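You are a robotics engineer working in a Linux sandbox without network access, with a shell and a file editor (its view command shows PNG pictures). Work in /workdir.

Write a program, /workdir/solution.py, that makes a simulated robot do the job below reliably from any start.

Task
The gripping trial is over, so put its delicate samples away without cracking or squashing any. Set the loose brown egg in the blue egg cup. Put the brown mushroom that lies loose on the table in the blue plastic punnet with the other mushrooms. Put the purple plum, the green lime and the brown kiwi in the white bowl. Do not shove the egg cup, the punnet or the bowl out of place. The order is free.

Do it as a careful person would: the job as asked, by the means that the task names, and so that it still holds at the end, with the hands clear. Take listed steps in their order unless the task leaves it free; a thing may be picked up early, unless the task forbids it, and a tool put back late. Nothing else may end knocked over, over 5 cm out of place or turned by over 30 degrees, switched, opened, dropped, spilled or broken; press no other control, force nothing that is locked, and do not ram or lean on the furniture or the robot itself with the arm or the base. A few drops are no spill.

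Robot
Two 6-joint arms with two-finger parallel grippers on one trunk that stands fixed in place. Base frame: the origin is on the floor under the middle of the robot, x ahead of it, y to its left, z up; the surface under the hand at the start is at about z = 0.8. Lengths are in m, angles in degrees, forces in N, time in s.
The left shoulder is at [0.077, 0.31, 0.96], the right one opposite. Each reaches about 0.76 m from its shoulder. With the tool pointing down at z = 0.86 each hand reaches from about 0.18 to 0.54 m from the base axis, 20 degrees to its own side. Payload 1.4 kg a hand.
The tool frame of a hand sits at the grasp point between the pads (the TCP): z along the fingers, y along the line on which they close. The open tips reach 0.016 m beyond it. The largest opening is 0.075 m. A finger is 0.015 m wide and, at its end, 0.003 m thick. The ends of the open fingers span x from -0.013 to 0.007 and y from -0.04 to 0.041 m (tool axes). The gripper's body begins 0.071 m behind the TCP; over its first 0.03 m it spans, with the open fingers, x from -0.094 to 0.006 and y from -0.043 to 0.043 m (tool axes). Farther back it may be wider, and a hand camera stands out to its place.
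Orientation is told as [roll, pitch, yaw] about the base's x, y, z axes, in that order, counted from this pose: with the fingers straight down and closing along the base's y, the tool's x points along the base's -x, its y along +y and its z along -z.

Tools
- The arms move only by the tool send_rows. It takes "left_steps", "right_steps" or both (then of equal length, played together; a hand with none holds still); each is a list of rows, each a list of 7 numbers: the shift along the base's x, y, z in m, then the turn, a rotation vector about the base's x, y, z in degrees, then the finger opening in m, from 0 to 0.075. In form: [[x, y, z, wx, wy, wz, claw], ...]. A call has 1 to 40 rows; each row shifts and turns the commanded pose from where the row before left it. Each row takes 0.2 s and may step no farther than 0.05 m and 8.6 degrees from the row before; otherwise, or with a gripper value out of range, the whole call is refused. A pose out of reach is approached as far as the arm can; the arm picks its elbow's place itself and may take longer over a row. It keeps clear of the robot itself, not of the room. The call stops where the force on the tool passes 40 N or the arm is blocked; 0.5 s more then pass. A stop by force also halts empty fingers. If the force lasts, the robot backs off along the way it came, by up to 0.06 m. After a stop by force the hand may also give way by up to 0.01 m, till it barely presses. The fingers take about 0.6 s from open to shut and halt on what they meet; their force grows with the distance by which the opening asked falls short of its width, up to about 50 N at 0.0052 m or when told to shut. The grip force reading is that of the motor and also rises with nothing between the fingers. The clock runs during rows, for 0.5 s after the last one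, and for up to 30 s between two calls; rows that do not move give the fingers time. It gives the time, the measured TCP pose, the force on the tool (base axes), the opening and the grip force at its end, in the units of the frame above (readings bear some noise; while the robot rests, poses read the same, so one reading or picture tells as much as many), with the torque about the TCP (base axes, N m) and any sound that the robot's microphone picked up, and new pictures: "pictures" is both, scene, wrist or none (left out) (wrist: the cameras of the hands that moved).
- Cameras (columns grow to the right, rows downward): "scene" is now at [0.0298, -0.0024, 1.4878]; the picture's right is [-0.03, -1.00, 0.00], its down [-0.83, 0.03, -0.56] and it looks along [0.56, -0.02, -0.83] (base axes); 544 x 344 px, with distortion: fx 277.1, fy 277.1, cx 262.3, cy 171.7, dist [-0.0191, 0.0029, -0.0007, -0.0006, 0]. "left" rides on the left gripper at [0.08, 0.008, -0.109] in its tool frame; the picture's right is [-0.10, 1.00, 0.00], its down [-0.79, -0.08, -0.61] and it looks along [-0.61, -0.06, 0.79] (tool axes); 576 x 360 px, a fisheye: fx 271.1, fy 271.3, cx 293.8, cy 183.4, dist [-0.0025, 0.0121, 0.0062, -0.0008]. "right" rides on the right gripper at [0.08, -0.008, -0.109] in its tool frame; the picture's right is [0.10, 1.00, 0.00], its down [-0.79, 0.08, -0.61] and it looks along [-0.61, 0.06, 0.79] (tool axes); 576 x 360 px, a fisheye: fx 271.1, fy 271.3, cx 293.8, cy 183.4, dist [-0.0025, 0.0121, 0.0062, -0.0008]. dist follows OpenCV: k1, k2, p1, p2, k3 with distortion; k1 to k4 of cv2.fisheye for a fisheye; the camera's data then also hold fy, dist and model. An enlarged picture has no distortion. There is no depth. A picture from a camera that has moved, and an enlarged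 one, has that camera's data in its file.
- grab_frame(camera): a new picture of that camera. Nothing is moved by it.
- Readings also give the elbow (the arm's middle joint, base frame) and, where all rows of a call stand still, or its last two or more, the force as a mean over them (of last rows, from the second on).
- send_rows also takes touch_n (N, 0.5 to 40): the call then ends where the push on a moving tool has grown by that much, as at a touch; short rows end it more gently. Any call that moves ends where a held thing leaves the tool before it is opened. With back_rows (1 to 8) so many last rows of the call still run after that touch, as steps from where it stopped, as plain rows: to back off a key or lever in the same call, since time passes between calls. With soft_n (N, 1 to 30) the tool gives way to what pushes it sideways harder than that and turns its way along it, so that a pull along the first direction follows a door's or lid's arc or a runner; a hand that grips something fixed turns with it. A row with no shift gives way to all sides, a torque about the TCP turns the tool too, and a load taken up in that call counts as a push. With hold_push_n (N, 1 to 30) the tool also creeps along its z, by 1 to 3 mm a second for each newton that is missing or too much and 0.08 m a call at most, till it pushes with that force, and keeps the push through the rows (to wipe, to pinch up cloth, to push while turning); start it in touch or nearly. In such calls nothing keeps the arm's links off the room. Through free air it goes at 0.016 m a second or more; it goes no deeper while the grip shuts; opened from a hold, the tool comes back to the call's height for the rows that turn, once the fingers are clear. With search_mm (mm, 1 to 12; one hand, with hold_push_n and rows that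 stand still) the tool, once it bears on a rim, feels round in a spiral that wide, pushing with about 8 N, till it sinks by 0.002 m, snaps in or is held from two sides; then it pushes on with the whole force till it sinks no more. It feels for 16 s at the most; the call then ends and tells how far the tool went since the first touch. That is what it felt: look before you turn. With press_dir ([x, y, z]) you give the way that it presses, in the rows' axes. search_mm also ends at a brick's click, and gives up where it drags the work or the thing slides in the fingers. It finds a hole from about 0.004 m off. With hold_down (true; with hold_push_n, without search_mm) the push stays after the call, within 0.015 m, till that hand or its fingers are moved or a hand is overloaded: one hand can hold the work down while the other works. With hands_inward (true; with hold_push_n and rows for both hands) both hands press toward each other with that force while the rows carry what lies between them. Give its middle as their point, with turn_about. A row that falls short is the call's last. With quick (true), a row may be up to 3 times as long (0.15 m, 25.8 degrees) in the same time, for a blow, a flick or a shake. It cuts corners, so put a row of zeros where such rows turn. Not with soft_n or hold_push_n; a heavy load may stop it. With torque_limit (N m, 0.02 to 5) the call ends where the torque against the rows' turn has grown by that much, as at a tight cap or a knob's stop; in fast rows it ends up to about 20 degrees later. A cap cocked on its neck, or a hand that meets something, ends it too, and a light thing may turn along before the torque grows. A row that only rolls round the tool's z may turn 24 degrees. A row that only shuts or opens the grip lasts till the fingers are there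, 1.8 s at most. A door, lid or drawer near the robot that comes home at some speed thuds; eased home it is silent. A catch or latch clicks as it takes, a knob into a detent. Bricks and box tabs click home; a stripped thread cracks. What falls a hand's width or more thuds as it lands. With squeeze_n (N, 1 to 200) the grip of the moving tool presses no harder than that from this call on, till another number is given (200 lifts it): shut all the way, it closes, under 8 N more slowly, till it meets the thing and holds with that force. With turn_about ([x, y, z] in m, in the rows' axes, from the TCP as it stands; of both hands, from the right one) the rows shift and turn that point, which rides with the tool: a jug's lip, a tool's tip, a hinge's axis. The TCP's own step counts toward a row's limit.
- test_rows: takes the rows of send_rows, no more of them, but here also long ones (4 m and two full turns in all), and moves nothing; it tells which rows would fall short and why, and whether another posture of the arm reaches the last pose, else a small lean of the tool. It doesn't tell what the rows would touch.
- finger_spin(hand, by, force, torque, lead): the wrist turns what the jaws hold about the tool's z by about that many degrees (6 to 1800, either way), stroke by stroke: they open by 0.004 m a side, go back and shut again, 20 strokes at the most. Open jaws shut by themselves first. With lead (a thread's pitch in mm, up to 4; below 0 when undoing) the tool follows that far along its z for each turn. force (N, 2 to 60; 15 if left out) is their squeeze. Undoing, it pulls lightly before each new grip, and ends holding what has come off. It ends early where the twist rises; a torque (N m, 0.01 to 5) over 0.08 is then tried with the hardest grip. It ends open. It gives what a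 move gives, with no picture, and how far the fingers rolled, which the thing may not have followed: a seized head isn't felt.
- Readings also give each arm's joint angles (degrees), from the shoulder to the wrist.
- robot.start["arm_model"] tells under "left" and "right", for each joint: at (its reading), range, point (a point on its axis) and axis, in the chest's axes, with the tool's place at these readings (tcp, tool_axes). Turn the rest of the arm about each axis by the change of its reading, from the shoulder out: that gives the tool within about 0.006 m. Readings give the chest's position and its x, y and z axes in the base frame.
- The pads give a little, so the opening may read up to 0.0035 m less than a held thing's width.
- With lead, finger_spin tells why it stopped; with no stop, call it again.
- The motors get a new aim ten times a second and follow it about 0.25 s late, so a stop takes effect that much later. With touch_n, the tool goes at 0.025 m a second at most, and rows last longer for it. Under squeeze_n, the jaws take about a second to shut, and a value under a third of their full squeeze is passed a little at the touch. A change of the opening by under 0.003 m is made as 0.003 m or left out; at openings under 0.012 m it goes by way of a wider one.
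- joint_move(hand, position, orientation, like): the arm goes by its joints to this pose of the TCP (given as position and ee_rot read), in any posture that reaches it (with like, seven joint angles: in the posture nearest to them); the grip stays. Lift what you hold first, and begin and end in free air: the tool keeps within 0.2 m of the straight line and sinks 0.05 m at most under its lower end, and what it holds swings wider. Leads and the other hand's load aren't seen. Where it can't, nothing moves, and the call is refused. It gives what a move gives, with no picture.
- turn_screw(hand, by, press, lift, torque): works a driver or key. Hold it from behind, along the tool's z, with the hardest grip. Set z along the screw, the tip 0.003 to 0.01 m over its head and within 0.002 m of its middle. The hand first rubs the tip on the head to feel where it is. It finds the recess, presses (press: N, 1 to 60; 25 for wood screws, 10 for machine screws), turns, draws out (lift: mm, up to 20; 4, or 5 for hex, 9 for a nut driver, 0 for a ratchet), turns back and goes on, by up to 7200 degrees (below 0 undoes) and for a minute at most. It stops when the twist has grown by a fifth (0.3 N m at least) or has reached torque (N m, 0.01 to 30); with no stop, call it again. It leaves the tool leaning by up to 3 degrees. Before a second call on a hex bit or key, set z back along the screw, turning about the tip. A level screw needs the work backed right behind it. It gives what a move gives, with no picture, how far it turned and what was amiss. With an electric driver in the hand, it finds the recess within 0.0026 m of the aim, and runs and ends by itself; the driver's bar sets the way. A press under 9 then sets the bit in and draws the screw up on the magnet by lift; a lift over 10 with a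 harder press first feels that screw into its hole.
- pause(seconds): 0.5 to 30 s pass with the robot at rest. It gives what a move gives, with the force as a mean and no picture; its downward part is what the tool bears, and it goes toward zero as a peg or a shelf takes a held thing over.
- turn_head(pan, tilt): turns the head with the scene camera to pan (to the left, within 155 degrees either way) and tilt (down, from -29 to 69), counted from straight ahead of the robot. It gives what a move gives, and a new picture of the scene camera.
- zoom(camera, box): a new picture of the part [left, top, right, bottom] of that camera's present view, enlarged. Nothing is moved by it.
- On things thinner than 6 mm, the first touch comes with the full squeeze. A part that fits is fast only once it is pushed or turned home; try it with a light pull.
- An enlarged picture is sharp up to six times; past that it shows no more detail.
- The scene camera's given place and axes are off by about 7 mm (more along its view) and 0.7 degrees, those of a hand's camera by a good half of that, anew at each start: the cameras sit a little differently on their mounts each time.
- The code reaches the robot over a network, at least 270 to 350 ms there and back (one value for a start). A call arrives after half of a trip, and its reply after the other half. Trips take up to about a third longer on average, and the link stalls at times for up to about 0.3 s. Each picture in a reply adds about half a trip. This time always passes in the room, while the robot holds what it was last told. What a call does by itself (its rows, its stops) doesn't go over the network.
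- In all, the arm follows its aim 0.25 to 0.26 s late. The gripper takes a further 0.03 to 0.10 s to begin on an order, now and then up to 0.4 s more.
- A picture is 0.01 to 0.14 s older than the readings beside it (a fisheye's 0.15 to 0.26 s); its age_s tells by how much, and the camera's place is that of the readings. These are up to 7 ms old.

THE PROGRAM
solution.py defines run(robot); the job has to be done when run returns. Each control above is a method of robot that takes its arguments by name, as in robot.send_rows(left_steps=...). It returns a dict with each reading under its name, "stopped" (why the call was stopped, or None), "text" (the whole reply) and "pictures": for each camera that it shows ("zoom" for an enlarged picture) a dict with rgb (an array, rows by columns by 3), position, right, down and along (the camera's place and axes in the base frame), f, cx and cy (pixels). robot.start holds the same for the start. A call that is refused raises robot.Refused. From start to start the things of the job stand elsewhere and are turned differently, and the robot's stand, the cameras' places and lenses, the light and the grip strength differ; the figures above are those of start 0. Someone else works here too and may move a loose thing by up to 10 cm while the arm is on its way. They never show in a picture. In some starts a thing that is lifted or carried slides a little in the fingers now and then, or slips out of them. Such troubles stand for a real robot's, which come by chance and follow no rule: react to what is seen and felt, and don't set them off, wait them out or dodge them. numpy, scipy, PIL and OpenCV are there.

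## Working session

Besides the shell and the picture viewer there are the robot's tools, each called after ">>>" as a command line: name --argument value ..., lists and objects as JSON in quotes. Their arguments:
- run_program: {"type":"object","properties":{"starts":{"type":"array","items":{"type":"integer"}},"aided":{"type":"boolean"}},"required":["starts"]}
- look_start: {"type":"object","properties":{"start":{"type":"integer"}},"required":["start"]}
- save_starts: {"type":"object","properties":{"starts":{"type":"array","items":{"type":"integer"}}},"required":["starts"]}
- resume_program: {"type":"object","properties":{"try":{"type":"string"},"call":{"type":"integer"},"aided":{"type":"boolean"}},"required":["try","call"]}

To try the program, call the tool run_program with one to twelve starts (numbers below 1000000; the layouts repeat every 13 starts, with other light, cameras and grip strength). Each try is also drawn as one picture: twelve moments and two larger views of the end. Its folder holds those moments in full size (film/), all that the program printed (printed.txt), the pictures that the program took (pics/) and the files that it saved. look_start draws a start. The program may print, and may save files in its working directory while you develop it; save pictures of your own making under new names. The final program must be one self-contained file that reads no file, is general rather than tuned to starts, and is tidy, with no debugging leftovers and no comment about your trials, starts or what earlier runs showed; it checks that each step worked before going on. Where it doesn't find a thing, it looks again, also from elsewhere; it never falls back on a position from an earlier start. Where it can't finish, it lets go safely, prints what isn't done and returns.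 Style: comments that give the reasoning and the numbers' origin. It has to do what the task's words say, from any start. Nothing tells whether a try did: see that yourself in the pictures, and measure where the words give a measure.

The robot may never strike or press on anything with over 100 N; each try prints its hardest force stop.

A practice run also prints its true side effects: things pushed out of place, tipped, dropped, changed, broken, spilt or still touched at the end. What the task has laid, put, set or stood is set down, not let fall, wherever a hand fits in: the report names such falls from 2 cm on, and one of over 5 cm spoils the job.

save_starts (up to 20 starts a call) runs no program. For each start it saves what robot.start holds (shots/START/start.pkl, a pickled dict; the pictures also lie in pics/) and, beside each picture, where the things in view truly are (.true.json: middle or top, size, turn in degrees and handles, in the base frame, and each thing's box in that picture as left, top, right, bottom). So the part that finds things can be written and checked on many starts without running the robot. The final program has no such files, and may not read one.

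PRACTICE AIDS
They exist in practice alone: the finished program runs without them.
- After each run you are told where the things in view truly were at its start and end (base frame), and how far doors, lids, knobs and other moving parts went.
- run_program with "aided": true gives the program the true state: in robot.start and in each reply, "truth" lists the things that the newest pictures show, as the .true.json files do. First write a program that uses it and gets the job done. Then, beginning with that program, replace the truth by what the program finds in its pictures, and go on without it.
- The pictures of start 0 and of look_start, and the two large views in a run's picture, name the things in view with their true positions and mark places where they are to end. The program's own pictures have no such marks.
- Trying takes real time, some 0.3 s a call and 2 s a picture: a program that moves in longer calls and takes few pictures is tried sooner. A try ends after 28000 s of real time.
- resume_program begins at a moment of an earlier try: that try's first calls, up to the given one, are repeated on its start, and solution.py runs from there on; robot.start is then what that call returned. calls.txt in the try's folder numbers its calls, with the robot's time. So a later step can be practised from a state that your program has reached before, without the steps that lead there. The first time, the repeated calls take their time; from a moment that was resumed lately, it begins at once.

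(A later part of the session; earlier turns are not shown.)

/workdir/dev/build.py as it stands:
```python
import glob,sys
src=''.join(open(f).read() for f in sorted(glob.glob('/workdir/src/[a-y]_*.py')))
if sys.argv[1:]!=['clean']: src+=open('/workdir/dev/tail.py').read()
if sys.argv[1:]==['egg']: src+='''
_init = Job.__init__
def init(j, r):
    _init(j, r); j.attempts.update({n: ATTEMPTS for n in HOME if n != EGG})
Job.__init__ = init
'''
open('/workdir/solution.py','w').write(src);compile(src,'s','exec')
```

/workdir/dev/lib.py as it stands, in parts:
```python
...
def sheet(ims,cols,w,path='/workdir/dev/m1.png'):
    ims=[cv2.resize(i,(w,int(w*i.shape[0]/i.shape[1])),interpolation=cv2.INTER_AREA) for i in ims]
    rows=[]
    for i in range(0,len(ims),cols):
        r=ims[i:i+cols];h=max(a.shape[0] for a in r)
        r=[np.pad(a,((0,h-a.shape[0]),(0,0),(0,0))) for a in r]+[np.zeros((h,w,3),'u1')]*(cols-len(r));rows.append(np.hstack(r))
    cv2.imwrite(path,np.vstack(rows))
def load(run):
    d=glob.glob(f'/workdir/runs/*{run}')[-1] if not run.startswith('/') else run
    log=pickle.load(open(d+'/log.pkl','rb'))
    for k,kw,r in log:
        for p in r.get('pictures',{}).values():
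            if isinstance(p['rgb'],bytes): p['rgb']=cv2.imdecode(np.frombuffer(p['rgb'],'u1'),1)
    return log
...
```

>>> run_program --starts '[207,1001,2003,3005,4007,5009,6011,7013,8015,9017,10019,11021]'

```text
start 207: the program ran to its end; ended at 295 s after 142 calls; force stops 0; side effects: none; picture: runs/032_start207/film.png
truly, at the start (base frame, m): egg middle [0.512, 0.29, 0.819], turned -53.0 degrees; egg cup middle [0.592, 0.368, 0.831], turned 10.0 degrees; brown mushroom middle [0.376, 0.091, 0.819], turned 5.0 degrees; mushroom punnet middle [0.593, 0.07, 0.825], turned -90.0 degrees; plum middle [0.624, -0.33, 0.827]; cereal bowl middle [0.6, -0.124, 0.834], turned 2.0 degrees; lime middle [0.462, -0.33, 0.824]; kiwi middle [0.459, 0.047, 0.823]; small brown mushroom middle [0.568, 0.009, 0.821], turned -50.0 degrees; small brown mushroom middle [0.598, 0.045, 0.82], turned 42.0 degrees; white mushroom middle [0.635, 0.04, 0.818], turned -132.0 degrees
truly, at the end (base frame, m): egg middle [0.592, 0.368, 0.868], turned 49.0 degrees; egg cup middle [0.592, 0.368, 0.831], turned 10.0 degrees; brown mushroom middle [0.557, 0.076, 0.822], turned 67.0 degrees; mushroom punnet middle [0.593, 0.07, 0.825], turned -90.0 degrees; plum middle [0.591, -0.083, 0.858]; cereal bowl middle [0.6, -0.124, 0.834], turned 2.0 degrees; lime middle [0.567, -0.139, 0.854]; kiwi middle [0.617, -0.121, 0.833]; force gauge middle [0.511, -0.93, 1.042], slid to -0.0 (shut 0.0, open 0.065)
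truly, parts that move: force gauge slides from 0 (shut) to 65 (open) mm: -0 at the start, -0 to -0 on the way, -0 at the end; left soft finger tip turns from 0 (shut) to 40 (open) degrees: -0 at the start, -0 to -0 on the way, -0 at the end; left soft finger upper link turns from 0 (shut) to 40 (open) degrees: -0.1 at the start, -0.1 to -0.1 on the way, -0.1 at the end; left soft finger lower link turns from 0 (shut) to 40 (open) degrees: -0.1 at the start, -0.1 to -0.1 on the way, -0.1 at the end; left soft finger root turns from 0 (shut) to 40 (open) degrees: -0.2 at the start, -0.2 to -0.2 on the way, -0.2 at the end; air pump switch slides from 0 (shut) to 16 (open) mm: 0 at the start, 0 to 0 on the way, 0 at the end
the kiwi is in the bowl
the lime is in the bowl
the plum is in the bowl
the mushroom is in the punnet
the egg is in the egg cup

start 1001: the program ran to its end; ended at 276 s after 135 calls; force stops 0; side effects: none; picture: runs/032_start1001/film.png
truly, at the start (base frame, m): egg middle [0.486, 0.345, 0.819], turned 170.0 degrees; egg cup middle [0.469, 0.204, 0.831], turned -169.0 degrees; brown mushroom middle [0.377, 0.164, 0.819], turned -33.0 degrees; mushroom punnet middle [0.578, 0.07, 0.825], turned -90.0 degrees; plum middle [0.553, -0.389, 0.827]; cereal bowl middle [0.581, -0.185, 0.834], turned 90.0 degrees; lime middle [0.442, -0.404, 0.824]; kiwi middle [0.404, -0.179, 0.823]; small brown mushroom middle [0.553, 0.009, 0.821], turned -50.0 degrees; small brown mushroom middle [0.583, 0.045, 0.82], turned 42.0 degrees; white mushroom middle [0.62, 0.04, 0.818], turned -132.0 degrees; small brown mushroom middle [0.556, 0.133, 0.82], turned 109.0 degrees
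truly, at the end (base frame, m): egg middle [0.47, 0.204, 0.859], turned 165.0 degrees; egg cup middle [0.469, 0.204, 0.831], turned -168.0 degrees; brown mushroom middle [0.543, 0.07, 0.822], turned 63.0 degrees; mushroom punnet middle [0.578, 0.07, 0.825], turned -90.0 degrees; plum middle [0.572, -0.147, 0.852]; cereal bowl middle [0.581, -0.185, 0.834], turned 90.0 degrees; lime middle [0.549, -0.191, 0.846]; kiwi middle [0.606, -0.184, 0.836]; force gauge middle [0.511, -0.93, 1.042], slid to -0.0 (shut 0.0, open 0.065)
truly, parts that move: left soft finger upper link turns from 0 (shut) to 40 (open) degrees: -0.1 at the start, -0.1 to -0.1 on the way, -0.1 at the end; left soft finger tip turns from 0 (shut) to 40 (open) degrees: -0 at the start, -0 to -0 on the way, -0 at the end; left soft finger lower link turns from 0 (shut) to 40 (open) degrees: -0.1 at the start, -0.1 to -0.1 on the way, -0.1 at the end; left soft finger root turns from 0 (shut) to 40 (open) degrees: -0.2 at the start, -0.2 to -0.2 on the way, -0.2 at the end; air pump switch slides from 0 (shut) to 16 (open) mm: 0 at the start, 0 to 0 on the way, 0 at the end; right soft finger tip turns from 0 (shut) to 40 (open) degrees: -0 at the start, -0 to -0 on the way, -0 at the end; right soft finger lower link turns from 0 (shut) to 40 (open) degrees: -0.1 at the start, -0.1 to -0.1 on the way, -0.1 at the end; right soft finger upper link turns from 0 (shut) to 40 (open) degrees: -0.1 at the start, -0.1 to -0.1 on the way, -0.1 at the end
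the kiwi is in the bowl
the lime is in the bowl
the plum is in the bowl
the mushroom is in the punnet
the egg is in the egg cup

start 2003: the program ran to its end; ended at 265 s after 139 calls; force stops 0; side effects: none; picture: runs/032_start2003/film.png
truly, at the start (base frame, m): egg middle [0.606, 0.235, 0.819], turned 65.0 degrees; egg cup middle [0.597, 0.389, 0.831], turned -69.0 degrees; brown mushroom middle [0.554, 0.007, 0.819], turned 30.0 degrees; mushroom punnet middle [0.687, 0.12, 0.825], turned -90.0 degrees; plum middle [0.641, -0.36, 0.827]; cereal bowl middle [0.677, -0.11, 0.834], turned -90.0 degrees; lime middle [0.586, -0.282, 0.824]; kiwi middle [0.502, -0.09, 0.823]; small brown mushroom middle [0.665, 0.183, 0.82], turned 109.0 degrees; white mushroom middle [0.707, 0.155, 0.819], turned 10.0 degrees; small brown mushroom middle [0.662, 0.059, 0.821], turned -50.0 degrees; small brown mushroom middle [0.692, 0.095, 0.82], turned 42.0 degrees; white mushroom middle [0.729, 0.09, 0.818], turned -132.0 degrees
truly, at the end (base frame, m): egg middle [0.597, 0.39, 0.859], turned -35.0 degrees; egg cup middle [0.597, 0.39, 0.831], turned -69.0 degrees; brown mushroom middle [0.668, 0.131, 0.823], turned 58.0 degrees; mushroom punnet middle [0.687, 0.12, 0.825], turned -90.0 degrees; plum middle [0.678, -0.146, 0.849]; cereal bowl middle [0.677, -0.11, 0.834], turned -90.0 degrees; lime middle [0.645, -0.111, 0.845]; kiwi middle [0.7, -0.098, 0.837]; force gauge middle [0.611, -0.88, 1.042], slid to -0.0 (shut 0.0, open 0.065)
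truly, parts that move: force gauge slides from 0 (shut) to 65 (open) mm: -0 at the start, -0 to -0 on the way, -0 at the end; left soft finger upper link turns from 0 (shut) to 40 (open) degrees: -0.1 at the start, -0.1 to -0.1 on the way, -0.1 at the end; left soft finger tip turns from 0 (shut) to 40 (open) degrees: -0 at the start, -0 to -0 on the way, -0 at the end; left soft finger lower link turns from 0 (shut) to 40 (open) degrees: -0.1 at the start, -0.1 to -0.1 on the way, -0.1 at the end; left soft finger root turns from 0 (shut) to 40 (open) degrees: -0.2 at the start, -0.2 to -0.2 on the way, -0.2 at the end; right soft finger tip turns from 0 (shut) to 40 (open) degrees: -0 at the start, -0 to -0 on the way, -0 at the end; right soft finger upper link turns from 0 (shut) to 40 (open) degrees: -0.1 at the start, -0.1 to -0.1 on the way, -0.1 at the end; right soft finger lower link turns from 0 (shut) to 40 (open) degrees: -0.1 at the start, -0.1 to -0.1 on the way, -0.1 at the end
the kiwi is in the bowl
the lime is in the bowl
the plum is in the bowl
the mushroom is in the punnet
the egg is in the egg cup

start 3005: the program ran to its end; ended at 287 s after 145 calls; force stops 0; side effects: none; picture: runs/032_start3005/film.png
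truly, at the start (base frame, m): egg middle [0.507, 0.402, 0.819], turned -163.0 degrees; egg cup middle [0.618, 0.268, 0.831], turned 53.0 degrees; brown mushroom middle [0.421, 0.125, 0.819], turned -179.0 degrees; mushroom punnet middle [0.624, 0.12, 0.825], turned -90.0 degrees; plum middle [0.577, -0.343, 0.827]; cereal bowl middle [0.632, -0.064, 0.834], turned 2.0 degrees; lime middle [0.662, -0.272, 0.824]; kiwi middle [0.505, 0.064, 0.823]; small brown mushroom middle [0.599, 0.059, 0.821], turned -50.0 degrees
truly, at the end (base frame, m): egg middle [0.619, 0.268, 0.859], turned -118.0 degrees; egg cup middle [0.618, 0.268, 0.831], turned 54.0 degrees; brown mushroom middle [0.594, 0.118, 0.822], turned 163.0 degrees; mushroom punnet middle [0.624, 0.12, 0.825], turned -90.0 degrees; plum middle [0.654, -0.101, 0.865]; cereal bowl middle [0.632, -0.064, 0.834], turned 2.0 degrees; lime middle [0.598, -0.069, 0.845]; kiwi middle [0.652, -0.057, 0.835]; force gauge middle [0.561, -0.88, 1.042], slid to -0.0 (shut 0.0, open 0.065)
truly, parts that move: left soft finger upper link turns from 0 (shut) to 40 (open) degrees: -0.1 at the start, -0.1 to -0.1 on the way, -0.1 at the end; left soft finger tip turns from 0 (shut) to 40 (open) degrees: -0 at the start, -0 to -0 on the way, -0 at the end; left soft finger lower link turns from 0 (shut) to 40 (open) degrees: -0.1 at the start, -0.1 to -0.1 on the way, -0.1 at the end; left soft finger root turns from 0 (shut) to 40 (open) degrees: -0.2 at the start, -0.2 to -0.2 on the way, -0.2 at the end; right soft finger root turns from 0 (shut) to 40 (open) degrees: -0.2 at the start, -0.2 to -0.2 on the way, -0.2 at the end; right soft finger tip turns from 0 (shut) to 40 (open) degrees: -0 at the start, -0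 to -0 on the way, -0 at the end; right soft finger upper link turns from 0 (shut) to 40 (open) degrees: -0.1 at the start, -0.1 to -0.1 on the way, -0.1 at the end; force gauge slides from 0 (shut) to 65 (open) mm: -0 at the start, -0 to -0 on the way, -0 at the end
the mushroom is not where it was; looking again
the kiwi is in the bowl
the lime is in the bowl
the plum is in the bowl
the mushroom is in the punnet
the egg is in the egg cup

start 4007: the program ran to its end; ended at 324 s after 171 calls; force stops 0; side effects: none; picture: runs/032_start4007/film.png
truly, at the start (base frame, m): egg middle [0.626, 0.366, 0.82], turned -94.0 degrees; egg cup middle [0.639, 0.443, 0.831], turned -119.0 degrees; brown mushroom middle [0.525, 0.214, 0.819], turned -180.0 degrees; mushroom punnet middle [0.64, 0.151, 0.825], turned -90.0 degrees; plum middle [0.664, -0.316, 0.827]; cereal bowl middle [0.63, -0.079, 0.834], turned -90.0 degrees; lime middle [0.505, -0.101, 0.824]; kiwi middle [0.513, 0.046, 0.823]; small brown mushroom middle [0.618, 0.214, 0.82], turned 109.0 degrees; white mushroom middle [0.66, 0.186, 0.819], turned 10.0 degrees; small brown mushroom middle [0.645, 0.126, 0.82], turned 42.0 degrees; small brown mushroom middle [0.615, 0.09, 0.821], turned -50.0 degrees; white mushroom middle [0.682, 0.121, 0.818], turned -132.0 degrees
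truly, at the end (base frame, m): egg middle [0.64, 0.444, 0.859], turned 144.0 degrees; egg cup middle [0.64, 0.444, 0.831], turned -119.0 degrees; brown mushroom middle [0.603, 0.152, 0.823], turned -168.0 degrees; mushroom punnet middle [0.64, 0.151, 0.825], turned -90.0 degrees; plum middle [0.627, -0.179, 0.838]; cereal bowl middle [0.649, -0.166, 0.834], turned -87.0 degrees; lime middle [0.674, -0.161, 0.834]; kiwi middle [0.638, -0.128, 0.852]; force gauge middle [0.611, -0.88, 1.042], slid to -0.0 (shut 0.0, open 0.065)
truly, parts that move: force gauge slides from 0 (shut) to 65 (open) mm: -0 at the start, -0 to -0 on the way, -0 at the end; gauge power key slides from 0 (shut) to 2 (open) mm: -0 at the start, -0 to -0 on the way, -0 at the end; gauge zero key slides from 0 (shut) to 2 (open) mm: -0 at the start, -0 to -0 on the way, -0 at the end; left soft finger upper link turns from 0 (shut) to 40 (open) degrees: -0.1 at the start, -0.1 to -0.1 on the way, -0.1 at the end; left soft finger tip turns from 0 (shut) to 40 (open) degrees: -0 at the start, -0 to -0 on the way, -0 at the end; left soft finger lower link turns from 0 (shut) to 40 (open) degrees: -0.1 at the start, -0.1 to -0.1 on the way, -0.1 at the end; left soft finger root turns from 0 (shut) to 40 (open) degrees: -0.2 at the start, -0.2 to -0.2 on the way, -0.2 at the end; air pump switch slides from 0 (shut) to 16 (open) mm: 0 at the start, 0 to 0 on the way, 0 at the end
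the bowl is not where it was; looking again
the bowl is not where it was; looking again
the kiwi is in the bowl
the lime is in the bowl
the plum is in the bowl
the mushroom is in the punnet
the egg is in the egg cup

start 5009: the program ran to its end; ended at 285 s after 137 calls; force stops 0; side effects: none; picture: runs/032_start5009/film.png
truly, at the start (base frame, m): egg middle [0.412, 0.438, 0.819], turned -73.0 degrees; egg cup middle [0.432, 0.351, 0.831], turned -112.0 degrees; brown mushroom middle [0.435, 0.277, 0.819], turned -5.0 degrees; mushroom punnet middle [0.54, 0.153, 0.825], turned -90.0 degrees; plum middle [0.505, -0.223, 0.827]; cereal bowl middle [0.53, -0.09, 0.834], turned 90.0 degrees; lime middle [0.468, -0.334, 0.824]; kiwi middle [0.395, 0.055, 0.823]; small brown mushroom middle [0.518, 0.216, 0.82], turned 109.0 degrees; white mushroom middle [0.56, 0.188, 0.819], turned 10.0 degrees; small brown mushroom middle [0.545, 0.128, 0.82], turned 42.0 degrees; small brown mushroom middle [0.515, 0.092, 0.821], turned -50.0 degrees; white mushroom middle [0.582, 0.123, 0.818], turned -132.0 degrees
truly, at the end (base frame, m): egg middle [0.433, 0.35, 0.869], turned -32.0 degrees; egg cup middle [0.433, 0.35, 0.831], turned -113.0 degrees; brown mushroom middle [0.505, 0.156, 0.822], turned 36.0 degrees; mushroom punnet middle [0.54, 0.153, 0.825], turned -90.0 degrees; plum middle [0.494, -0.074, 0.854]; cereal bowl middle [0.53, -0.09, 0.834], turned 90.0 degrees; lime middle [0.51, -0.12, 0.85]; kiwi middle [0.547, -0.078, 0.835]; gauge power key middle [0.478, -0.864, 0.995], slid to -0.0 (shut 0.0, open 0.002); force gauge middle [0.511, -0.88, 1.042], slid to -0.0 (shut 0.0, open 0.065)
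truly, parts that move: left soft finger upper link turns from 0 (shut) to 40 (open) degrees: -0.1 at the start, -0.1 to -0.1 on the way, -0.1 at the end; left soft finger tip turns from 0 (shut) to 40 (open) degrees: -0 at the start, -0 to -0 on the way, -0 at the end; left soft finger lower link turns from 0 (shut) to 40 (open) degrees: -0.1 at the start, -0.1 to -0.1 on the way, -0.1 at the end; left soft finger root turns from 0 (shut) to 40 (open) degrees: -0.2 at the start, -0.2 to -0.2 on the way, -0.2 at the end; force gauge slides from 0 (shut) to 65 (open) mm: -0 at the start, -0 to -0 on the way, -0 at the end; gauge power key slides from 0 (shut) to 2 (open) mm: -0 at the start, -0 to -0 on the way, -0 at the end
the kiwi is in the bowl
the lime is in the bowl
the plum is in the bowl
the mushroom is in the punnet
the egg is in the egg cup

start 6011: the program ran to its end; ended at 299 s after 141 calls; force stops 0; side effects: none; picture: runs/032_start6011/film.png
truly, at the start (base frame, m): egg middle [0.47, 0.333, 0.819], turned 2.0 degrees; egg cup middle [0.667, 0.366, 0.831], turned 27.0 degrees; brown mushroom middle [0.497, 0.241, 0.819], turned -6.0 degrees; mushroom punnet middle [0.622, 0.17, 0.825], turned -90.0 degrees; plum middle [0.666, -0.333, 0.827]; cereal bowl middle [0.574, -0.047, 0.834], turned 67.0 degrees; lime middle [0.475, -0.242, 0.824]; kiwi middle [0.451, 0.124, 0.823]; small brown mushroom middle [0.6, 0.233, 0.82], turned 109.0 degrees; white mushroom middle [0.642, 0.205, 0.819], turned 10.0 degrees; small brown mushroom middle [0.597, 0.109, 0.821], turned -50.0 degrees; small brown mushroom middle [0.627, 0.145, 0.82], turned 42.0 degrees; white mushroom middle [0.664, 0.14, 0.818], turned -132.0 degrees
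truly, at the end (base frame, m): egg middle [0.668, 0.366, 0.86], turned -27.0 degrees; egg cup middle [0.667, 0.366, 0.831], turned 26.0 degrees; brown mushroom middle [0.587, 0.167, 0.825], turned 23.0 degrees; mushroom punnet middle [0.622, 0.17, 0.825], turned -90.0 degrees; plum middle [0.457, -0.057, 0.848]; cereal bowl middle [0.489, -0.042, 0.834], turned 67.0 degrees; lime middle [0.479, -0.009, 0.846]; kiwi middle [0.511, -0.056, 0.837]; gauge power key middle [0.528, -0.814, 0.995], slid to -0.0 (shut 0.0, open 0.002); gauge zero key middle [0.528, -0.846, 0.995], slid to -0.0 (shut 0.0, open 0.002); force gauge middle [0.561, -0.83, 1.042], slid to -0.0 (shut 0.0, open 0.065)
truly, parts that move: force gauge slides from 0 (shut) to 65 (open) mm: -0 at the start, -0 to -0 on the way, -0 at the end; left soft finger upper link turns from 0 (shut) to 40 (open) degrees: -0.1 at the start, -0.1 to -0.1 on the way, -0.1 at the end; left soft finger tip turns from 0 (shut) to 40 (open) degrees: -0 at the start, -0 to -0 on the way, -0 at the end; left soft finger lower link turns from 0 (shut) to 40 (open) degrees: -0.1 at the start, -0.1 to -0.1 on the way, -0.1 at the end; left soft finger root turns from 0 (shut) to 40 (open) degrees: -0.2 at the start, -0.2 to -0.2 on the way, -0.2 at the end; air pump switch slides from 0 (shut) to 16 (open) mm: 0 at the start, 0 to 0 on the way, 0 at the end; right soft finger tip turns from 0 (shut) to 40 (open) degrees: -0 at the start, -0 to -0 on the way, -0 at the end; right soft finger upper link turns from 0 (shut) to 40 (open) degrees: -0.1 at the start, -0.1 to -0.1 on the way, -0.1 at the end
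the bowl is not where it was; looking again
the kiwi is in the bowl
the lime is in the bowl
the plum is in the bowl
the mushroom is in the punnet
the egg is in the egg cup

start 7013: the program ran to its end; ended at 279 s after 141 calls; force stops 0; side effects: brown mushroom was let fall 2 cm into its place; picture: runs/032_start7013/film.png
truly, at the start (base frame, m): egg middle [0.468, 0.318, 0.819], turned -148.0 degrees; egg cup middle [0.618, 0.282, 0.831], turned 63.0 degrees; brown mushroom middle [0.451, 0.044, 0.819], turned 145.0 degrees; mushroom punnet middle [0.59, 0.086, 0.825], turned -90.0 degrees; plum middle [0.631, -0.36, 0.827]; cereal bowl middle [0.58, -0.144, 0.834], turned -90.0 degrees; lime middle [0.541, -0.379, 0.824]; kiwi middle [0.434, -0.121, 0.823]; small brown mushroom middle [0.565, 0.025, 0.821], turned -50.0 degrees; small brown mushroom middle [0.595, 0.061, 0.82], turned 42.0 degrees; small brown mushroom middle [0.568, 0.149, 0.82], turned 109.0 degrees; white mushroom middle [0.632, 0.056, 0.818], turned -132.0 degrees
truly, at the end (base frame, m): egg middle [0.619, 0.281, 0.86], turned -39.0 degrees; egg cup middle [0.619, 0.282, 0.831], turned 63.0 degrees; brown mushroom middle [0.56, 0.079, 0.823], turned -119.0 degrees; mushroom punnet middle [0.59, 0.086, 0.825], turned -90.0 degrees; plum middle [0.594, -0.18, 0.854]; cereal bowl middle [0.58, -0.145, 0.834], turned -91.0 degrees; lime middle [0.542, -0.141, 0.855]; kiwi middle [0.595, -0.135, 0.834]; force gauge middle [0.561, -0.88, 1.042], slid to -0.0 (shut 0.0, open 0.065)
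truly, parts that move: left soft finger upper link turns from 0 (shut) to 40 (open) degrees: -0.1 at the start, -0.1 to -0.1 on the way, -0.1 at the end; left soft finger tip turns from 0 (shut) to 40 (open) degrees: -0 at the start, -0 to -0 on the way, -0 at the end; left soft finger lower link turns from 0 (shut) to 40 (open) degrees: -0.1 at the start, -0.1 to -0.1 on the way, -0.1 at the end; left soft finger root turns from 0 (shut) to 40 (open) degrees: -0.2 at the start, -0.2 to -0.2 on the way, -0.2 at the end; right soft finger tip turns from 0 (shut) to 40 (open) degrees: -0 at the start, -0 to -0 on the way, -0 at the end; right soft finger upper link turns from 0 (shut) to 40 (open) degrees: -0.1 at the start, -0.1 to -0.1 on the way, -0.1 at the end; right soft finger lower link turns from 0 (shut) to 40 (open) degrees: -0.1 at the start, -0.1 to -0.1 on the way, -0.1 at the end; right soft finger root turns from 0 (shut) to 40 (open) degrees: -0.2 at the start, -0.2 to -0.2 on the way, -0.2 at the end
the kiwi is in the bowl
the lime is in the bowl
the plum is in the bowl
the mushroom is in the punnet
the egg is in the egg cup

start 8015: the program ran to its end; ended at 275 s after 136 calls; force stops 0; side effects: plum was dropped, not set down; plum was let fall 5 cm into its place; picture: runs/032_start8015/film.png
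truly, at the start (base frame, m): egg middle [0.492, 0.46, 0.82], turned -160.0 degrees; egg cup middle [0.627, 0.36, 0.831], turned 133.0 degrees; brown mushroom middle [0.502, 0.121, 0.819], turned -30.0 degrees; mushroom punnet middle [0.64, 0.159, 0.825], turned -90.0 degrees; plum middle [0.604, -0.227, 0.827]; cereal bowl middle [0.642, -0.065, 0.834], turned -1.0 degrees; lime middle [0.506, -0.142, 0.824]; kiwi middle [0.5, -0.037, 0.823]; small brown mushroom middle [0.618, 0.222, 0.82], turned 109.0 degrees; white mushroom middle [0.66, 0.194, 0.819], turned 10.0 degrees; small brown mushroom middle [0.615, 0.098, 0.821], turned -50.0 degrees; small brown mushroom middle [0.645, 0.134, 0.82], turned 42.0 degrees; white mushroom middle [0.682, 0.129, 0.818], turned -132.0 degrees
truly, at the end (base frame, m): egg middle [0.628, 0.36, 0.859], turned -75.0 degrees; egg cup middle [0.628, 0.36, 0.831], turned 132.0 degrees; brown mushroom middle [0.603, 0.176, 0.822], turned 87.0 degrees; mushroom punnet middle [0.64, 0.159, 0.825], turned -90.0 degrees; plum middle [0.666, -0.089, 0.844]; cereal bowl middle [0.642, -0.065, 0.834], turned -1.0 degrees; lime middle [0.613, -0.084, 0.851]; kiwi middle [0.646, -0.042, 0.835]; force gauge middle [0.611, -0.88, 1.042], slid to -0.0 (shut 0.0, open 0.065)
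truly, parts that move: gauge power key slides from 0 (shut) to 2 (open) mm: -0 at the start, -0 to -0 on the way, -0 at the end; gauge zero key slides from 0 (shut) to 2 (open) mm: -0 at the start, -0 to -0 on the way, -0 at the end; force gauge slides from 0 (shut) to 65 (open) mm: -0 at the start, -0 to -0 on the way, -0 at the end
the kiwi is in the bowl
the lime is in the bowl
the plum is in the bowl
the mushroom is in the punnet
the egg is in the egg cup

start 9017: the program ran to its end; ended at 273 s after 137 calls; force stops 0; side effects: none; picture: runs/032_start9017/film.png
truly, at the start (base frame, m): egg middle [0.485, 0.422, 0.82], turned -110.0 degrees; egg cup middle [0.639, 0.302, 0.831], turned -56.0 degrees; brown mushroom middle [0.423, 0.129, 0.819], turned 17.0 degrees; mushroom punnet middle [0.59, 0.162, 0.825], turned -90.0 degrees; plum middle [0.635, -0.335, 0.827]; cereal bowl middle [0.558, -0.155, 0.834], turned 15.0 degrees; lime middle [0.476, -0.36, 0.824]; kiwi middle [0.439, 0.015, 0.823]; small brown mushroom middle [0.568, 0.225, 0.82], turned 109.0 degrees; small brown mushroom middle [0.565, 0.101, 0.821], turned -50.0 degrees
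truly, at the end (base frame, m): egg middle [0.639, 0.302, 0.86], turned -57.0 degrees; egg cup middle [0.639, 0.302, 0.831], turned -56.0 degrees; brown mushroom middle [0.573, 0.171, 0.824], turned 36.0 degrees; mushroom punnet middle [0.59, 0.162, 0.825], turned -90.0 degrees; plum middle [0.577, -0.162, 0.85]; cereal bowl middle [0.603, -0.189, 0.834], turned 18.0 degrees; lime middle [0.576, -0.215, 0.844]; kiwi middle [0.623, -0.184, 0.835]; force gauge middle [0.561, -0.88, 1.042], slid to -0.0 (shut 0.0, open 0.065)
truly, parts that move: left soft finger upper link turns from 0 (shut) to 40 (open) degrees: -0.1 at the start, -0.1 to -0.1 on the way, -0.1 at the end; left soft finger tip turns from 0 (shut) to 40 (open) degrees: -0 at the start, -0 to -0 on the way, -0 at the end; left soft finger lower link turns from 0 (shut) to 40 (open) degrees: -0.1 at the start, -0.1 to -0.1 on the way, -0.1 at the end; left soft finger root turns from 0 (shut) to 40 (open) degrees: -0.2 at the start, -0.2 to -0.2 on the way, -0.2 at the end; air pump switch slides from 0 (shut) to 16 (open) mm: 0 at the start, 0 to 0 on the way, 0 at the end; right soft finger tip turns from 0 (shut) to 40 (open) degrees: -0 at the start, -0 to -0 on the way, -0 at the end; right soft finger upper link turns from 0 (shut) to 40 (open) degrees: -0.1 at the start, -0.1 to -0.1 on the way, -0.1 at the end; right soft finger lower link turns from 0 (shut) to 40 (open) degrees: -0.1 at the start, -0.1 to -0.1 on the way, -0.1 at the end
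the kiwi is in the bowl
the lime is in the bowl
the plum is in the bowl
the mushroom is in the punnet
the egg is in the egg cup

start 10019: the program ran to its end; ended at 325 s after 154 calls; force stops 0; side effects: none; picture: runs/032_start10019/film.png
truly, at the start (base frame, m): egg middle [0.462, 0.287, 0.819], turned -23.0 degrees; egg cup middle [0.417, 0.415, 0.831], turned -15.0 degrees; brown mushroom middle [0.386, 0.092, 0.819], turned -98.0 degrees; mushroom punnet middle [0.505, 0.169, 0.825], turned -90.0 degrees; plum middle [0.497, -0.268, 0.827]; cereal bowl middle [0.495, -0.06, 0.834], turned -90.0 degrees; lime middle [0.373, -0.223, 0.824]; kiwi middle [0.367, 0.011, 0.823]; small brown mushroom middle [0.483, 0.232, 0.82], turned 110.0 degrees; small brown mushroom middle [0.48, 0.108, 0.821], turned -50.0 degrees; white mushroom middle [0.525, 0.204, 0.819], turned 11.0 degrees; left soft finger upper link middle [0.705, -0.603, 0.885], turned to -0.1 degrees (shut 0.0, open 40.0); left soft finger lower link middle [0.705, -0.603, 0.862], turned to -0.1 degrees (shut 0.0, open 40.0); left soft finger tip middle [0.705, -0.604, 0.908], turned to -0.0 degrees (shut 0.0, open 40.0); left soft finger root middle [0.705, -0.603, 0.839], turned to -0.2 degrees (shut 0.0, open 40.0); small foam sheet middle [0.825, -0.304, 0.802], turned -90.0 degrees
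truly, at the end (base frame, m): egg middle [0.417, 0.415, 0.861], turned -28.0 degrees; egg cup middle [0.417, 0.415, 0.831], turned -17.0 degrees; brown mushroom middle [0.47, 0.182, 0.822], turned 43.0 degrees; mushroom punnet middle [0.505, 0.169, 0.825], turned -90.0 degrees; plum middle [0.505, -0.163, 0.851]; cereal bowl middle [0.505, -0.126, 0.834], turned -89.0 degrees; lime middle [0.469, -0.123, 0.852]; kiwi middle [0.523, -0.117, 0.834]; force gauge middle [0.511, -0.83, 1.042], slid to -0.0 (shut 0.0, open 0.065)
truly, parts that move: left soft finger upper link turns from 0 (shut) to 40 (open) degrees: -0.1 at the start, -0.1 to -0.1 on the way, -0.1 at the end; left soft finger lower link turns from 0 (shut) to 40 (open) degrees: -0.1 at the start, -0.1 to -0.1 on the way, -0.1 at the end; left soft finger tip turns from 0 (shut) to 40 (open) degrees: -0 at the start, -0 to -0 on the way, -0 at the end; left soft finger root turns from 0 (shut) to 40 (open) degrees: -0.2 at the start, -0.2 to -0.2 on the way, -0.2 at the end; gauge power key slides from 0 (shut) to 2 (open) mm: -0 at the start, -0 to -0 on the way, -0 at the end; force gauge slides from 0 (shut) to 65 (open) mm: -0 at the start, -0 to -0 on the way, -0 at the end
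the bowl is not where it was; looking again
the kiwi is in the bowl
the lime is in the bowl
the plum is in the bowl
the mushroom is in the punnet
the egg is in the egg cup

start 11021: the program ran to its end; ended at 274 s after 146 calls; force stops 0; side effects: none; picture: runs/032_start11021/film.png
truly, at the start (base frame, m): egg middle [0.522, 0.222, 0.819], turned 10.0 degrees; egg cup middle [0.644, 0.322, 0.831], turned -142.0 degrees; brown mushroom middle [0.531, 0.016, 0.819], turned 12.0 degrees; mushroom punnet middle [0.683, 0.07, 0.825], turned -90.0 degrees; plum middle [0.658, -0.352, 0.827]; cereal bowl middle [0.672, -0.148, 0.834], turned -166.0 degrees; lime middle [0.477, -0.215, 0.824]; kiwi middle [0.515, -0.067, 0.823]; small brown mushroom middle [0.661, 0.133, 0.82], turned 109.0 degrees; white mushroom middle [0.703, 0.105, 0.819], turned 10.0 degrees; small brown mushroom middle [0.688, 0.045, 0.82], turned 42.0 degrees; small brown mushroom middle [0.658, 0.009, 0.821], turned -50.0 degrees; white mushroom middle [0.725, 0.04, 0.818], turned -132.0 degrees
truly, at the end (base frame, m): egg middle [0.644, 0.322, 0.859], turned -51.0 degrees; egg cup middle [0.644, 0.322, 0.831], turned -142.0 degrees; brown mushroom middle [0.66, 0.08, 0.823], turned 26.0 degrees; mushroom punnet middle [0.683, 0.07, 0.825], turned -90.0 degrees; plum middle [0.667, -0.185, 0.849]; cereal bowl middle [0.672, -0.148, 0.834], turned -166.0 degrees; lime middle [0.641, -0.14, 0.845]; kiwi middle [0.695, -0.141, 0.836]
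truly, parts that move: left soft finger upper link turns from 0 (shut) to 40 (open) degrees: -0.1 at the start, -0.1 to -0.1 on the way, -0.1 at the end; left soft finger tip turns from 0 (shut) to 40 (open) degrees: -0 at the start, -0 to -0 on the way, -0 at the end; left soft finger lower link turns from 0 (shut) to 40 (open) degrees: -0.1 at the start, -0.1 to -0.1 on the way, -0.1 at the end; left soft finger root turns from 0 (shut) to 40 (open) degrees: -0.2 at the start, -0.2 to -0.2 on the way, -0.2 at the end
the mushroom is not where it was; looking again
the kiwi is in the bowl
the lime is in the bowl
the plum is in the bowl
the mushroom is in the punnet
the egg is in the egg cup
```

```bash
cd /workdir/dev; ls ../runs/032_start8015/pics | grep png | tr '\n' ' '
rm ../NOTES_tmp; sed -n 60,95p ../runs/032_start8015/calls.txt | tr '\n' ';'
```

```text
000_left.png 000_right.png 000_scene.png 001_scene.png 007_scene.png 008_zoom.png 009_zoom.png 010_zoom.png 011_zoom.png 012_zoom.png 013_zoom.png 014_zoom.png 015_zoom.png 016_zoom.png 018_zoom.png 019_zoom.png 022_right.png 023_zoom.png 024_scene.png 026_right.png 027_zoom.png 028_scene.png 035_right.png 036_zoom.png 043_right.png 044_zoom.png 045_zoom.png 048_scene.png 051_right.png 052_zoom.png 053_scene.png 055_right.png 056_zoom.png 057_scene.png 064_right.png 065_zoom.png 071_right.png 072_zoom.png 074_zoom.png 077_scene.png 080_right.png 081_zoom.png 082_scene.png 084_right.png 085_zoom.png 086_scene.png 092_right.png 093_zoom.png 099_right.png 100_zoom.png 101_zoom.png 104_scene.png 107_left.png 108_zoom.png 109_scene.png 111_left.png 112_zoom.png 113_scene.png 120_left.png 122_left.png 124_left.png 130_scene.png 131_zoom.png 132_zoom.png 134_left.png 135_zoom.png 136_scene.png 138_left.png 139_zoom.png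 140_scene.png 146_left.png 147_zoom.png 149_left.png 150_zoom.png 156_scene.png 157_zoom.png 158_zoom.png 159_zoom.png 60 108.7 s zoom;61 109.4 s zoom;62 115.9 s send_rows;63 117.2 s turn_head;64 124.2 s send_rows;65 124.5 s grab_frame;66 125.2 s zoom;67 125.9 s grab_frame;68 128.2 s send_rows;69 128.5 s grab_frame;70 129.1 s zoom;71 129.9 s grab_frame;72 132.3 s send_rows;73 135.2 s send_rows;74 138.9 s send_rows;75 143.7 s send_rows;76 144.0 s grab_frame;77 144.6 s zoom;78 150.1 s send_rows;79 151.4 s send_rows;80 153.9 s send_rows;81 155.4 s send_rows;82 155.8 s grab_frame;83 156.3 s zoom;84 157.0 s zoom;85 164.2 s send_rows;86 165.5 s turn_head;87 175.3 s send_rows;88 175.6 s grab_frame;89 176.2 s zoom;90 177.0 s grab_frame;91 179.1 s send_rows;92 179.5 s grab_frame;93 180.1 s zoom;94 181.0 s grab_frame;95 183.7 s send_rows;
```

```bash
cd /workdir/dev; python - <<'E'
from lib import *
d='/workdir/runs/032_start8015/pics/'
ims=[]
for n in ('071_right','074_zoom','092_right','093_zoom','099_right','101_zoom'):
    im=cv2.imread(d+n+'.png');cv2.putText(im,n,(5,20),0,.7,(0,255,0),2);ims.append(im)
sheet(ims,3,450)
E
python build.py
```

```text
(no output)
```

View /workdir/dev/m1.png

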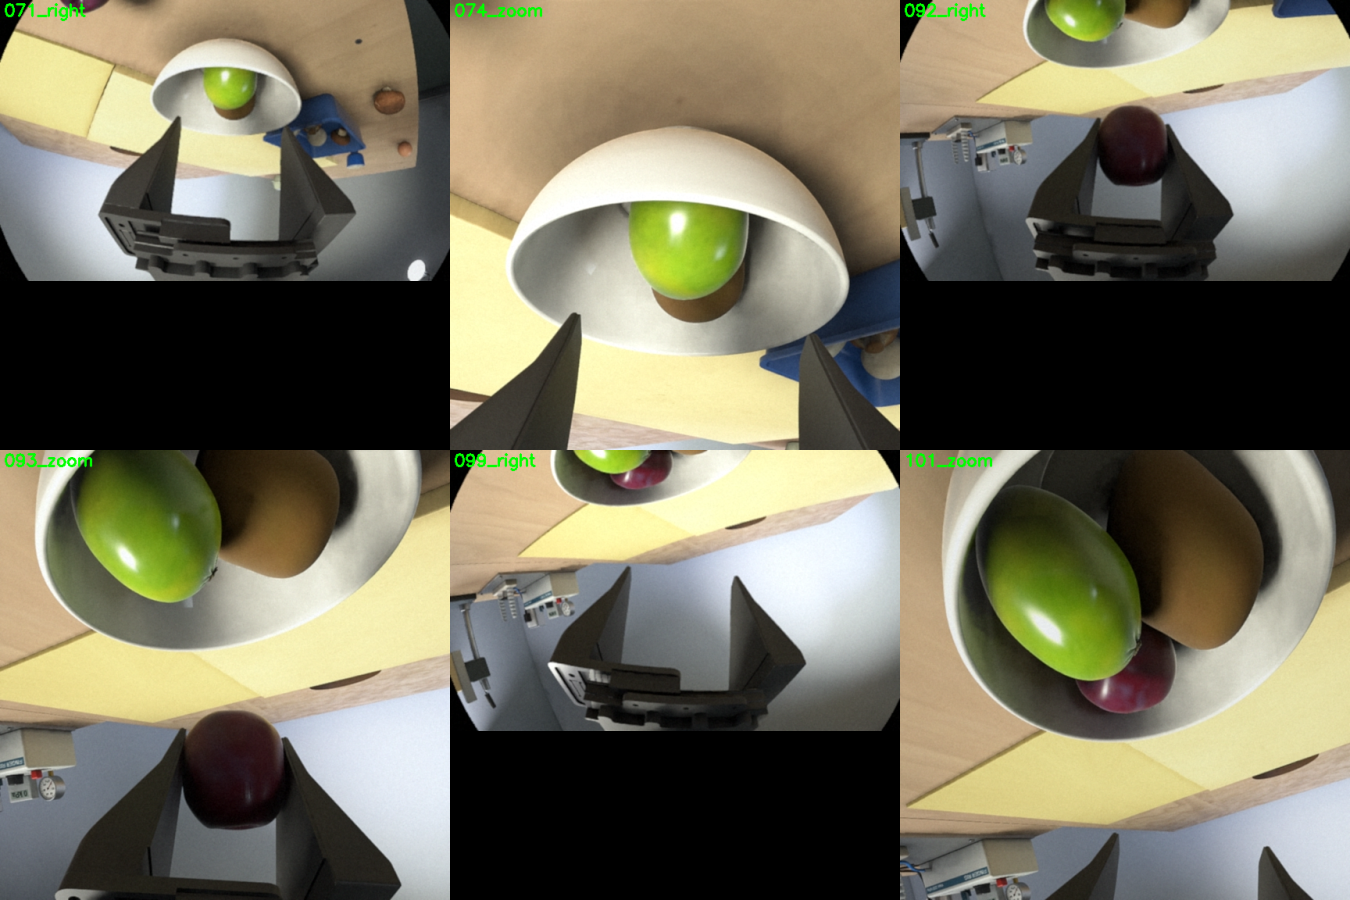

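>>> run_program --starts '[8015,7013]' --aided true

```text
start 8015: the program ran to its end; ended at 299 s after 145 calls; force stops 0; side effects: none; picture: runs/033_start8015/film.png
truly, at the start (base frame, m): egg middle [0.492, 0.46, 0.82], turned -160.0 degrees; egg cup middle [0.627, 0.36, 0.831], turned 133.0 degrees; brown mushroom middle [0.502, 0.121, 0.819], turned -30.0 degrees; mushroom punnet middle [0.64, 0.159, 0.825], turned -90.0 degrees; plum middle [0.604, -0.227, 0.827]; cereal bowl middle [0.642, -0.065, 0.834], turned -1.0 degrees; lime middle [0.506, -0.142, 0.824]; kiwi middle [0.5, -0.037, 0.823]; small brown mushroom middle [0.618, 0.222, 0.82], turned 109.0 degrees; white mushroom middle [0.66, 0.194, 0.819], turned 10.0 degrees; small brown mushroom middle [0.615, 0.098, 0.821], turned -50.0 degrees; small brown mushroom middle [0.645, 0.134, 0.82], turned 42.0 degrees; white mushroom middle [0.682, 0.129, 0.818], turned -132.0 degrees
truly, at the end (base frame, m): egg middle [0.627, 0.36, 0.86], turned -47.0 degrees; egg cup middle [0.628, 0.36, 0.831], turned 133.0 degrees; brown mushroom middle [0.604, 0.166, 0.822], turned 77.0 degrees; mushroom punnet middle [0.639, 0.159, 0.825], turned -90.0 degrees; plum middle [0.605, -0.057, 0.85]; cereal bowl middle [0.642, -0.065, 0.834], turned -1.0 degrees; lime middle [0.633, -0.096, 0.84]; kiwi middle [0.658, -0.043, 0.837]; force gauge middle [0.611, -0.88, 1.042], slid to -0.0 (shut 0.0, open 0.065)
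truly, parts that move: force gauge slides from 0 (shut) to 65 (open) mm: -0 at the start, -0 to -0 on the way, -0 at the end
the kiwi is in the bowl
the lime is in the bowl
the plum is in the bowl
the mushroom is in the punnet
the egg is in the egg cup

start 7013: the program ran to its end; ended at 311 s after 149 calls; force stops 0; side effects: none; picture: runs/033_start7013/film.png
truly, at the start (base frame, m): egg middle [0.468, 0.318, 0.819], turned -148.0 degrees; egg cup middle [0.618, 0.282, 0.831], turned 63.0 degrees; brown mushroom middle [0.451, 0.044, 0.819], turned 145.0 degrees; mushroom punnet middle [0.59, 0.086, 0.825], turned -90.0 degrees; plum middle [0.631, -0.36, 0.827]; cereal bowl middle [0.58, -0.144, 0.834], turned -90.0 degrees; lime middle [0.541, -0.379, 0.824]; kiwi middle [0.434, -0.121, 0.823]; small brown mushroom middle [0.565, 0.025, 0.821], turned -50.0 degrees; small brown mushroom middle [0.595, 0.061, 0.82], turned 42.0 degrees; small brown mushroom middle [0.568, 0.149, 0.82], turned 109.0 degrees; white mushroom middle [0.632, 0.056, 0.818], turned -132.0 degrees
truly, at the end (base frame, m): egg middle [0.618, 0.282, 0.859], turned -35.0 degrees; egg cup middle [0.618, 0.282, 0.831], turned 63.0 degrees; brown mushroom middle [0.556, 0.097, 0.823], turned -120.0 degrees; mushroom punnet middle [0.59, 0.086, 0.825], turned -90.0 degrees; plum middle [0.593, -0.181, 0.854]; cereal bowl middle [0.58, -0.145, 0.834], turned -91.0 degrees; lime middle [0.542, -0.14, 0.855]; kiwi middle [0.596, -0.135, 0.834]; force gauge middle [0.561, -0.88, 1.042], slid to -0.0 (shut 0.0, open 0.065)
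truly, parts that move: left soft finger upper link turns from 0 (shut) to 40 (open) degrees: -0.1 at the start, -0.1 to -0.1 on the way, -0.1 at the end; left soft finger tip turns from 0 (shut) to 40 (open) degrees: -0 at the start, -0 to -0 on the way, -0 at the end; left soft finger lower link turns from 0 (shut) to 40 (open) degrees: -0.1 at the start, -0.1 to -0.1 on the way, -0.1 at the end; left soft finger root turns from 0 (shut) to 40 (open) degrees: -0.2 at the start, -0.2 to -0.2 on the way, -0.2 at the end; right soft finger tip turns from 0 (shut) to 40 (open) degrees: -0 at the start, -0 to -0 on the way, -0 at the end; right soft finger upper link turns from 0 (shut) to 40 (open) degrees: -0.1 at the start, -0.1 to -0.1 on the way, -0.1 at the end; right soft finger lower link turns from 0 (shut) to 40 (open) degrees: -0.1 at the start, -0.1 to -0.1 on the way, -0.1 at the end; right soft finger root turns from 0 (shut) to 40 (open) degrees: -0.2 at the start, -0.2 to -0.2 on the way, -0.2 at the end
the kiwi is in the bowl
the lime is in the bowl
the plum is in the bowl
the mushroom is in the punnet
the egg is in the egg cup
```

```bash
cd /workdir/dev; cat dr2.py; python dr2.py 028 029 033 | cut -c1-200; python - <<'E'
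import json,numpy as np
for n in ('071_right','092_right','099_right'):
    j=json.load(open(f'/workdir/runs/032_start8015/pics/{n}.json'));print(n,{k:j[k] for k in('position','along','right')})
E
```

```text
import glob,re,pickle,sys,numpy as np
NM={"egg":'egg',"brown mushroom":'mushroom',"plum":'plum',"lime":'lime',"kiwi":'kiwi'}
rows=[]
for d in sorted(glob.glob('/workdir/runs/*')):
    r=d.split('/')[-1]
    if r[:3] not in sys.argv[1:]: continue
    try: log=pickle.load(open(d+'/log.pkl','rb'));txt=open(d+'/notes.txt').read()
    except: continue
    took={int(a):b for a,b in re.findall(r'#(\d+) TOOK (\w+)',txt)}
    def c(n,name):
        return next((np.array(t['centre']) for t in log[n][2].get('truth') or [] if NM.get(t['name'],t['name'])==name),None)
    s=''
    for n,where in re.findall(r'#(\d+) t=\d+ ARRIVED (bowl)',txt):
        n=int(n);name=took[max(t for t in took if t<n)]
        a=c(n+1,name);b=c(n+3,name)
        if a is not None and b is not None: s+=f'  {name} {a[2]*1000-800:.0f}>{b[2]*1000-800:.0f} ({(a[2]-b[2])*1000:2.0f})'
    k=int(r.split('start')[1]);rows.append((k%13,r,s))
for r in sorted(rows): print(*r)
0 028_start117   kiwi 41>36 ( 5)  lime 49>47 ( 2)  plum 66>54 (12)
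1 028_start118   kiwi 51>36 (15)  lime 60>47 (13)  plum 81>47 (34)
2 028_start119   kiwi 41>34 ( 7)  lime 54>47 ( 7)  plum 62>53 ( 9)
4 028_start121   kiwi 43>35 ( 8)  lime 52>50 ( 2)  plum 63>61 ( 2)
5 028_start122   kiwi 45>33 (12)  lime 62>52 (10)  plum 69>62 ( 7)
6 028_start123   kiwi 42>33 ( 9)  lime 62>55 ( 7)  plum 68>49 (19)
6 033_start7013   kiwi 42>33 ( 9)  lime 60>56 ( 4)  plum 68>54 (14)
7 029_start124   kiwi 49>38 (11)  lime 51>38 (13)  plum 71>59 (12)
7 033_start8015   kiwi 45>36 ( 9)  lime 46>40 ( 6)  plum 74>50 (24)
8 029_start125   kiwi 45>34 (11)  lime 57>54 ( 3)  plum 68>60 ( 8)
9 028_start113   kiwi 44>36 ( 8)  lime 50>46 ( 4)  plum 57>53 ( 4)
9 029_start126   kiwi 41>36 ( 5)  lime 49>47 ( 2)  plum 64>55 ( 9)
10 028_start114   kiwi 50>36 (14)  lime 63>40 (23)  plum 76>51 (25)
10 029_start127   kiwi 50>38 (12)  lime 55>43 (12)  plum 75>56 (19)
11 028_start128   kiwi 45>36 ( 9)  lime 52>46 ( 6)  plum 64>54 (10)
11 028_start141   kiwi 42>35 ( 7)  lime 60>46 (14)  plum 65>57 ( 8)
11 029_start141   kiwi 41>34 ( 7)  lime 58>47 (11)  plum 61>56 ( 5)
11 029_start154   kiwi 41>35 ( 6)  lime 58>54 ( 4)  plum 74>54 (20)
11 029_start167   kiwi 43>33 (10)  lime 60>50 (10)  plum 66>54 (12)
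11 029_start180   kiwi 43>33 (10)  lime 58>49 ( 9)  plum 69>56 (13)
11 029_start193   kiwi 43>34 ( 9)  lime 57>48 ( 9)  plum 60>51 ( 9)
12 029_start129   kiwi 43>33 (10)  lime 60>51 ( 9)  plum 65>63 ( 2)
071_right {'position': [0.4922, -0.1784, 0.9615], 'along': [0.7498, 0.6024, -0.2737], 'right': [-0.6265, 0.7794, -0.001]}
092_right {'position': [0.5163, -0.0207, 0.9582], 'along': [0.9197, -0.3924, -0.0151], 'right': [0.3842, 0.8911, 0.2415]}
099_right {'position': [0.5229, -0.0199, 0.9705], 'along': [0.9194, -0.3931, 0.012], 'right': [0.3677, 0.87, 0.3284]}
```

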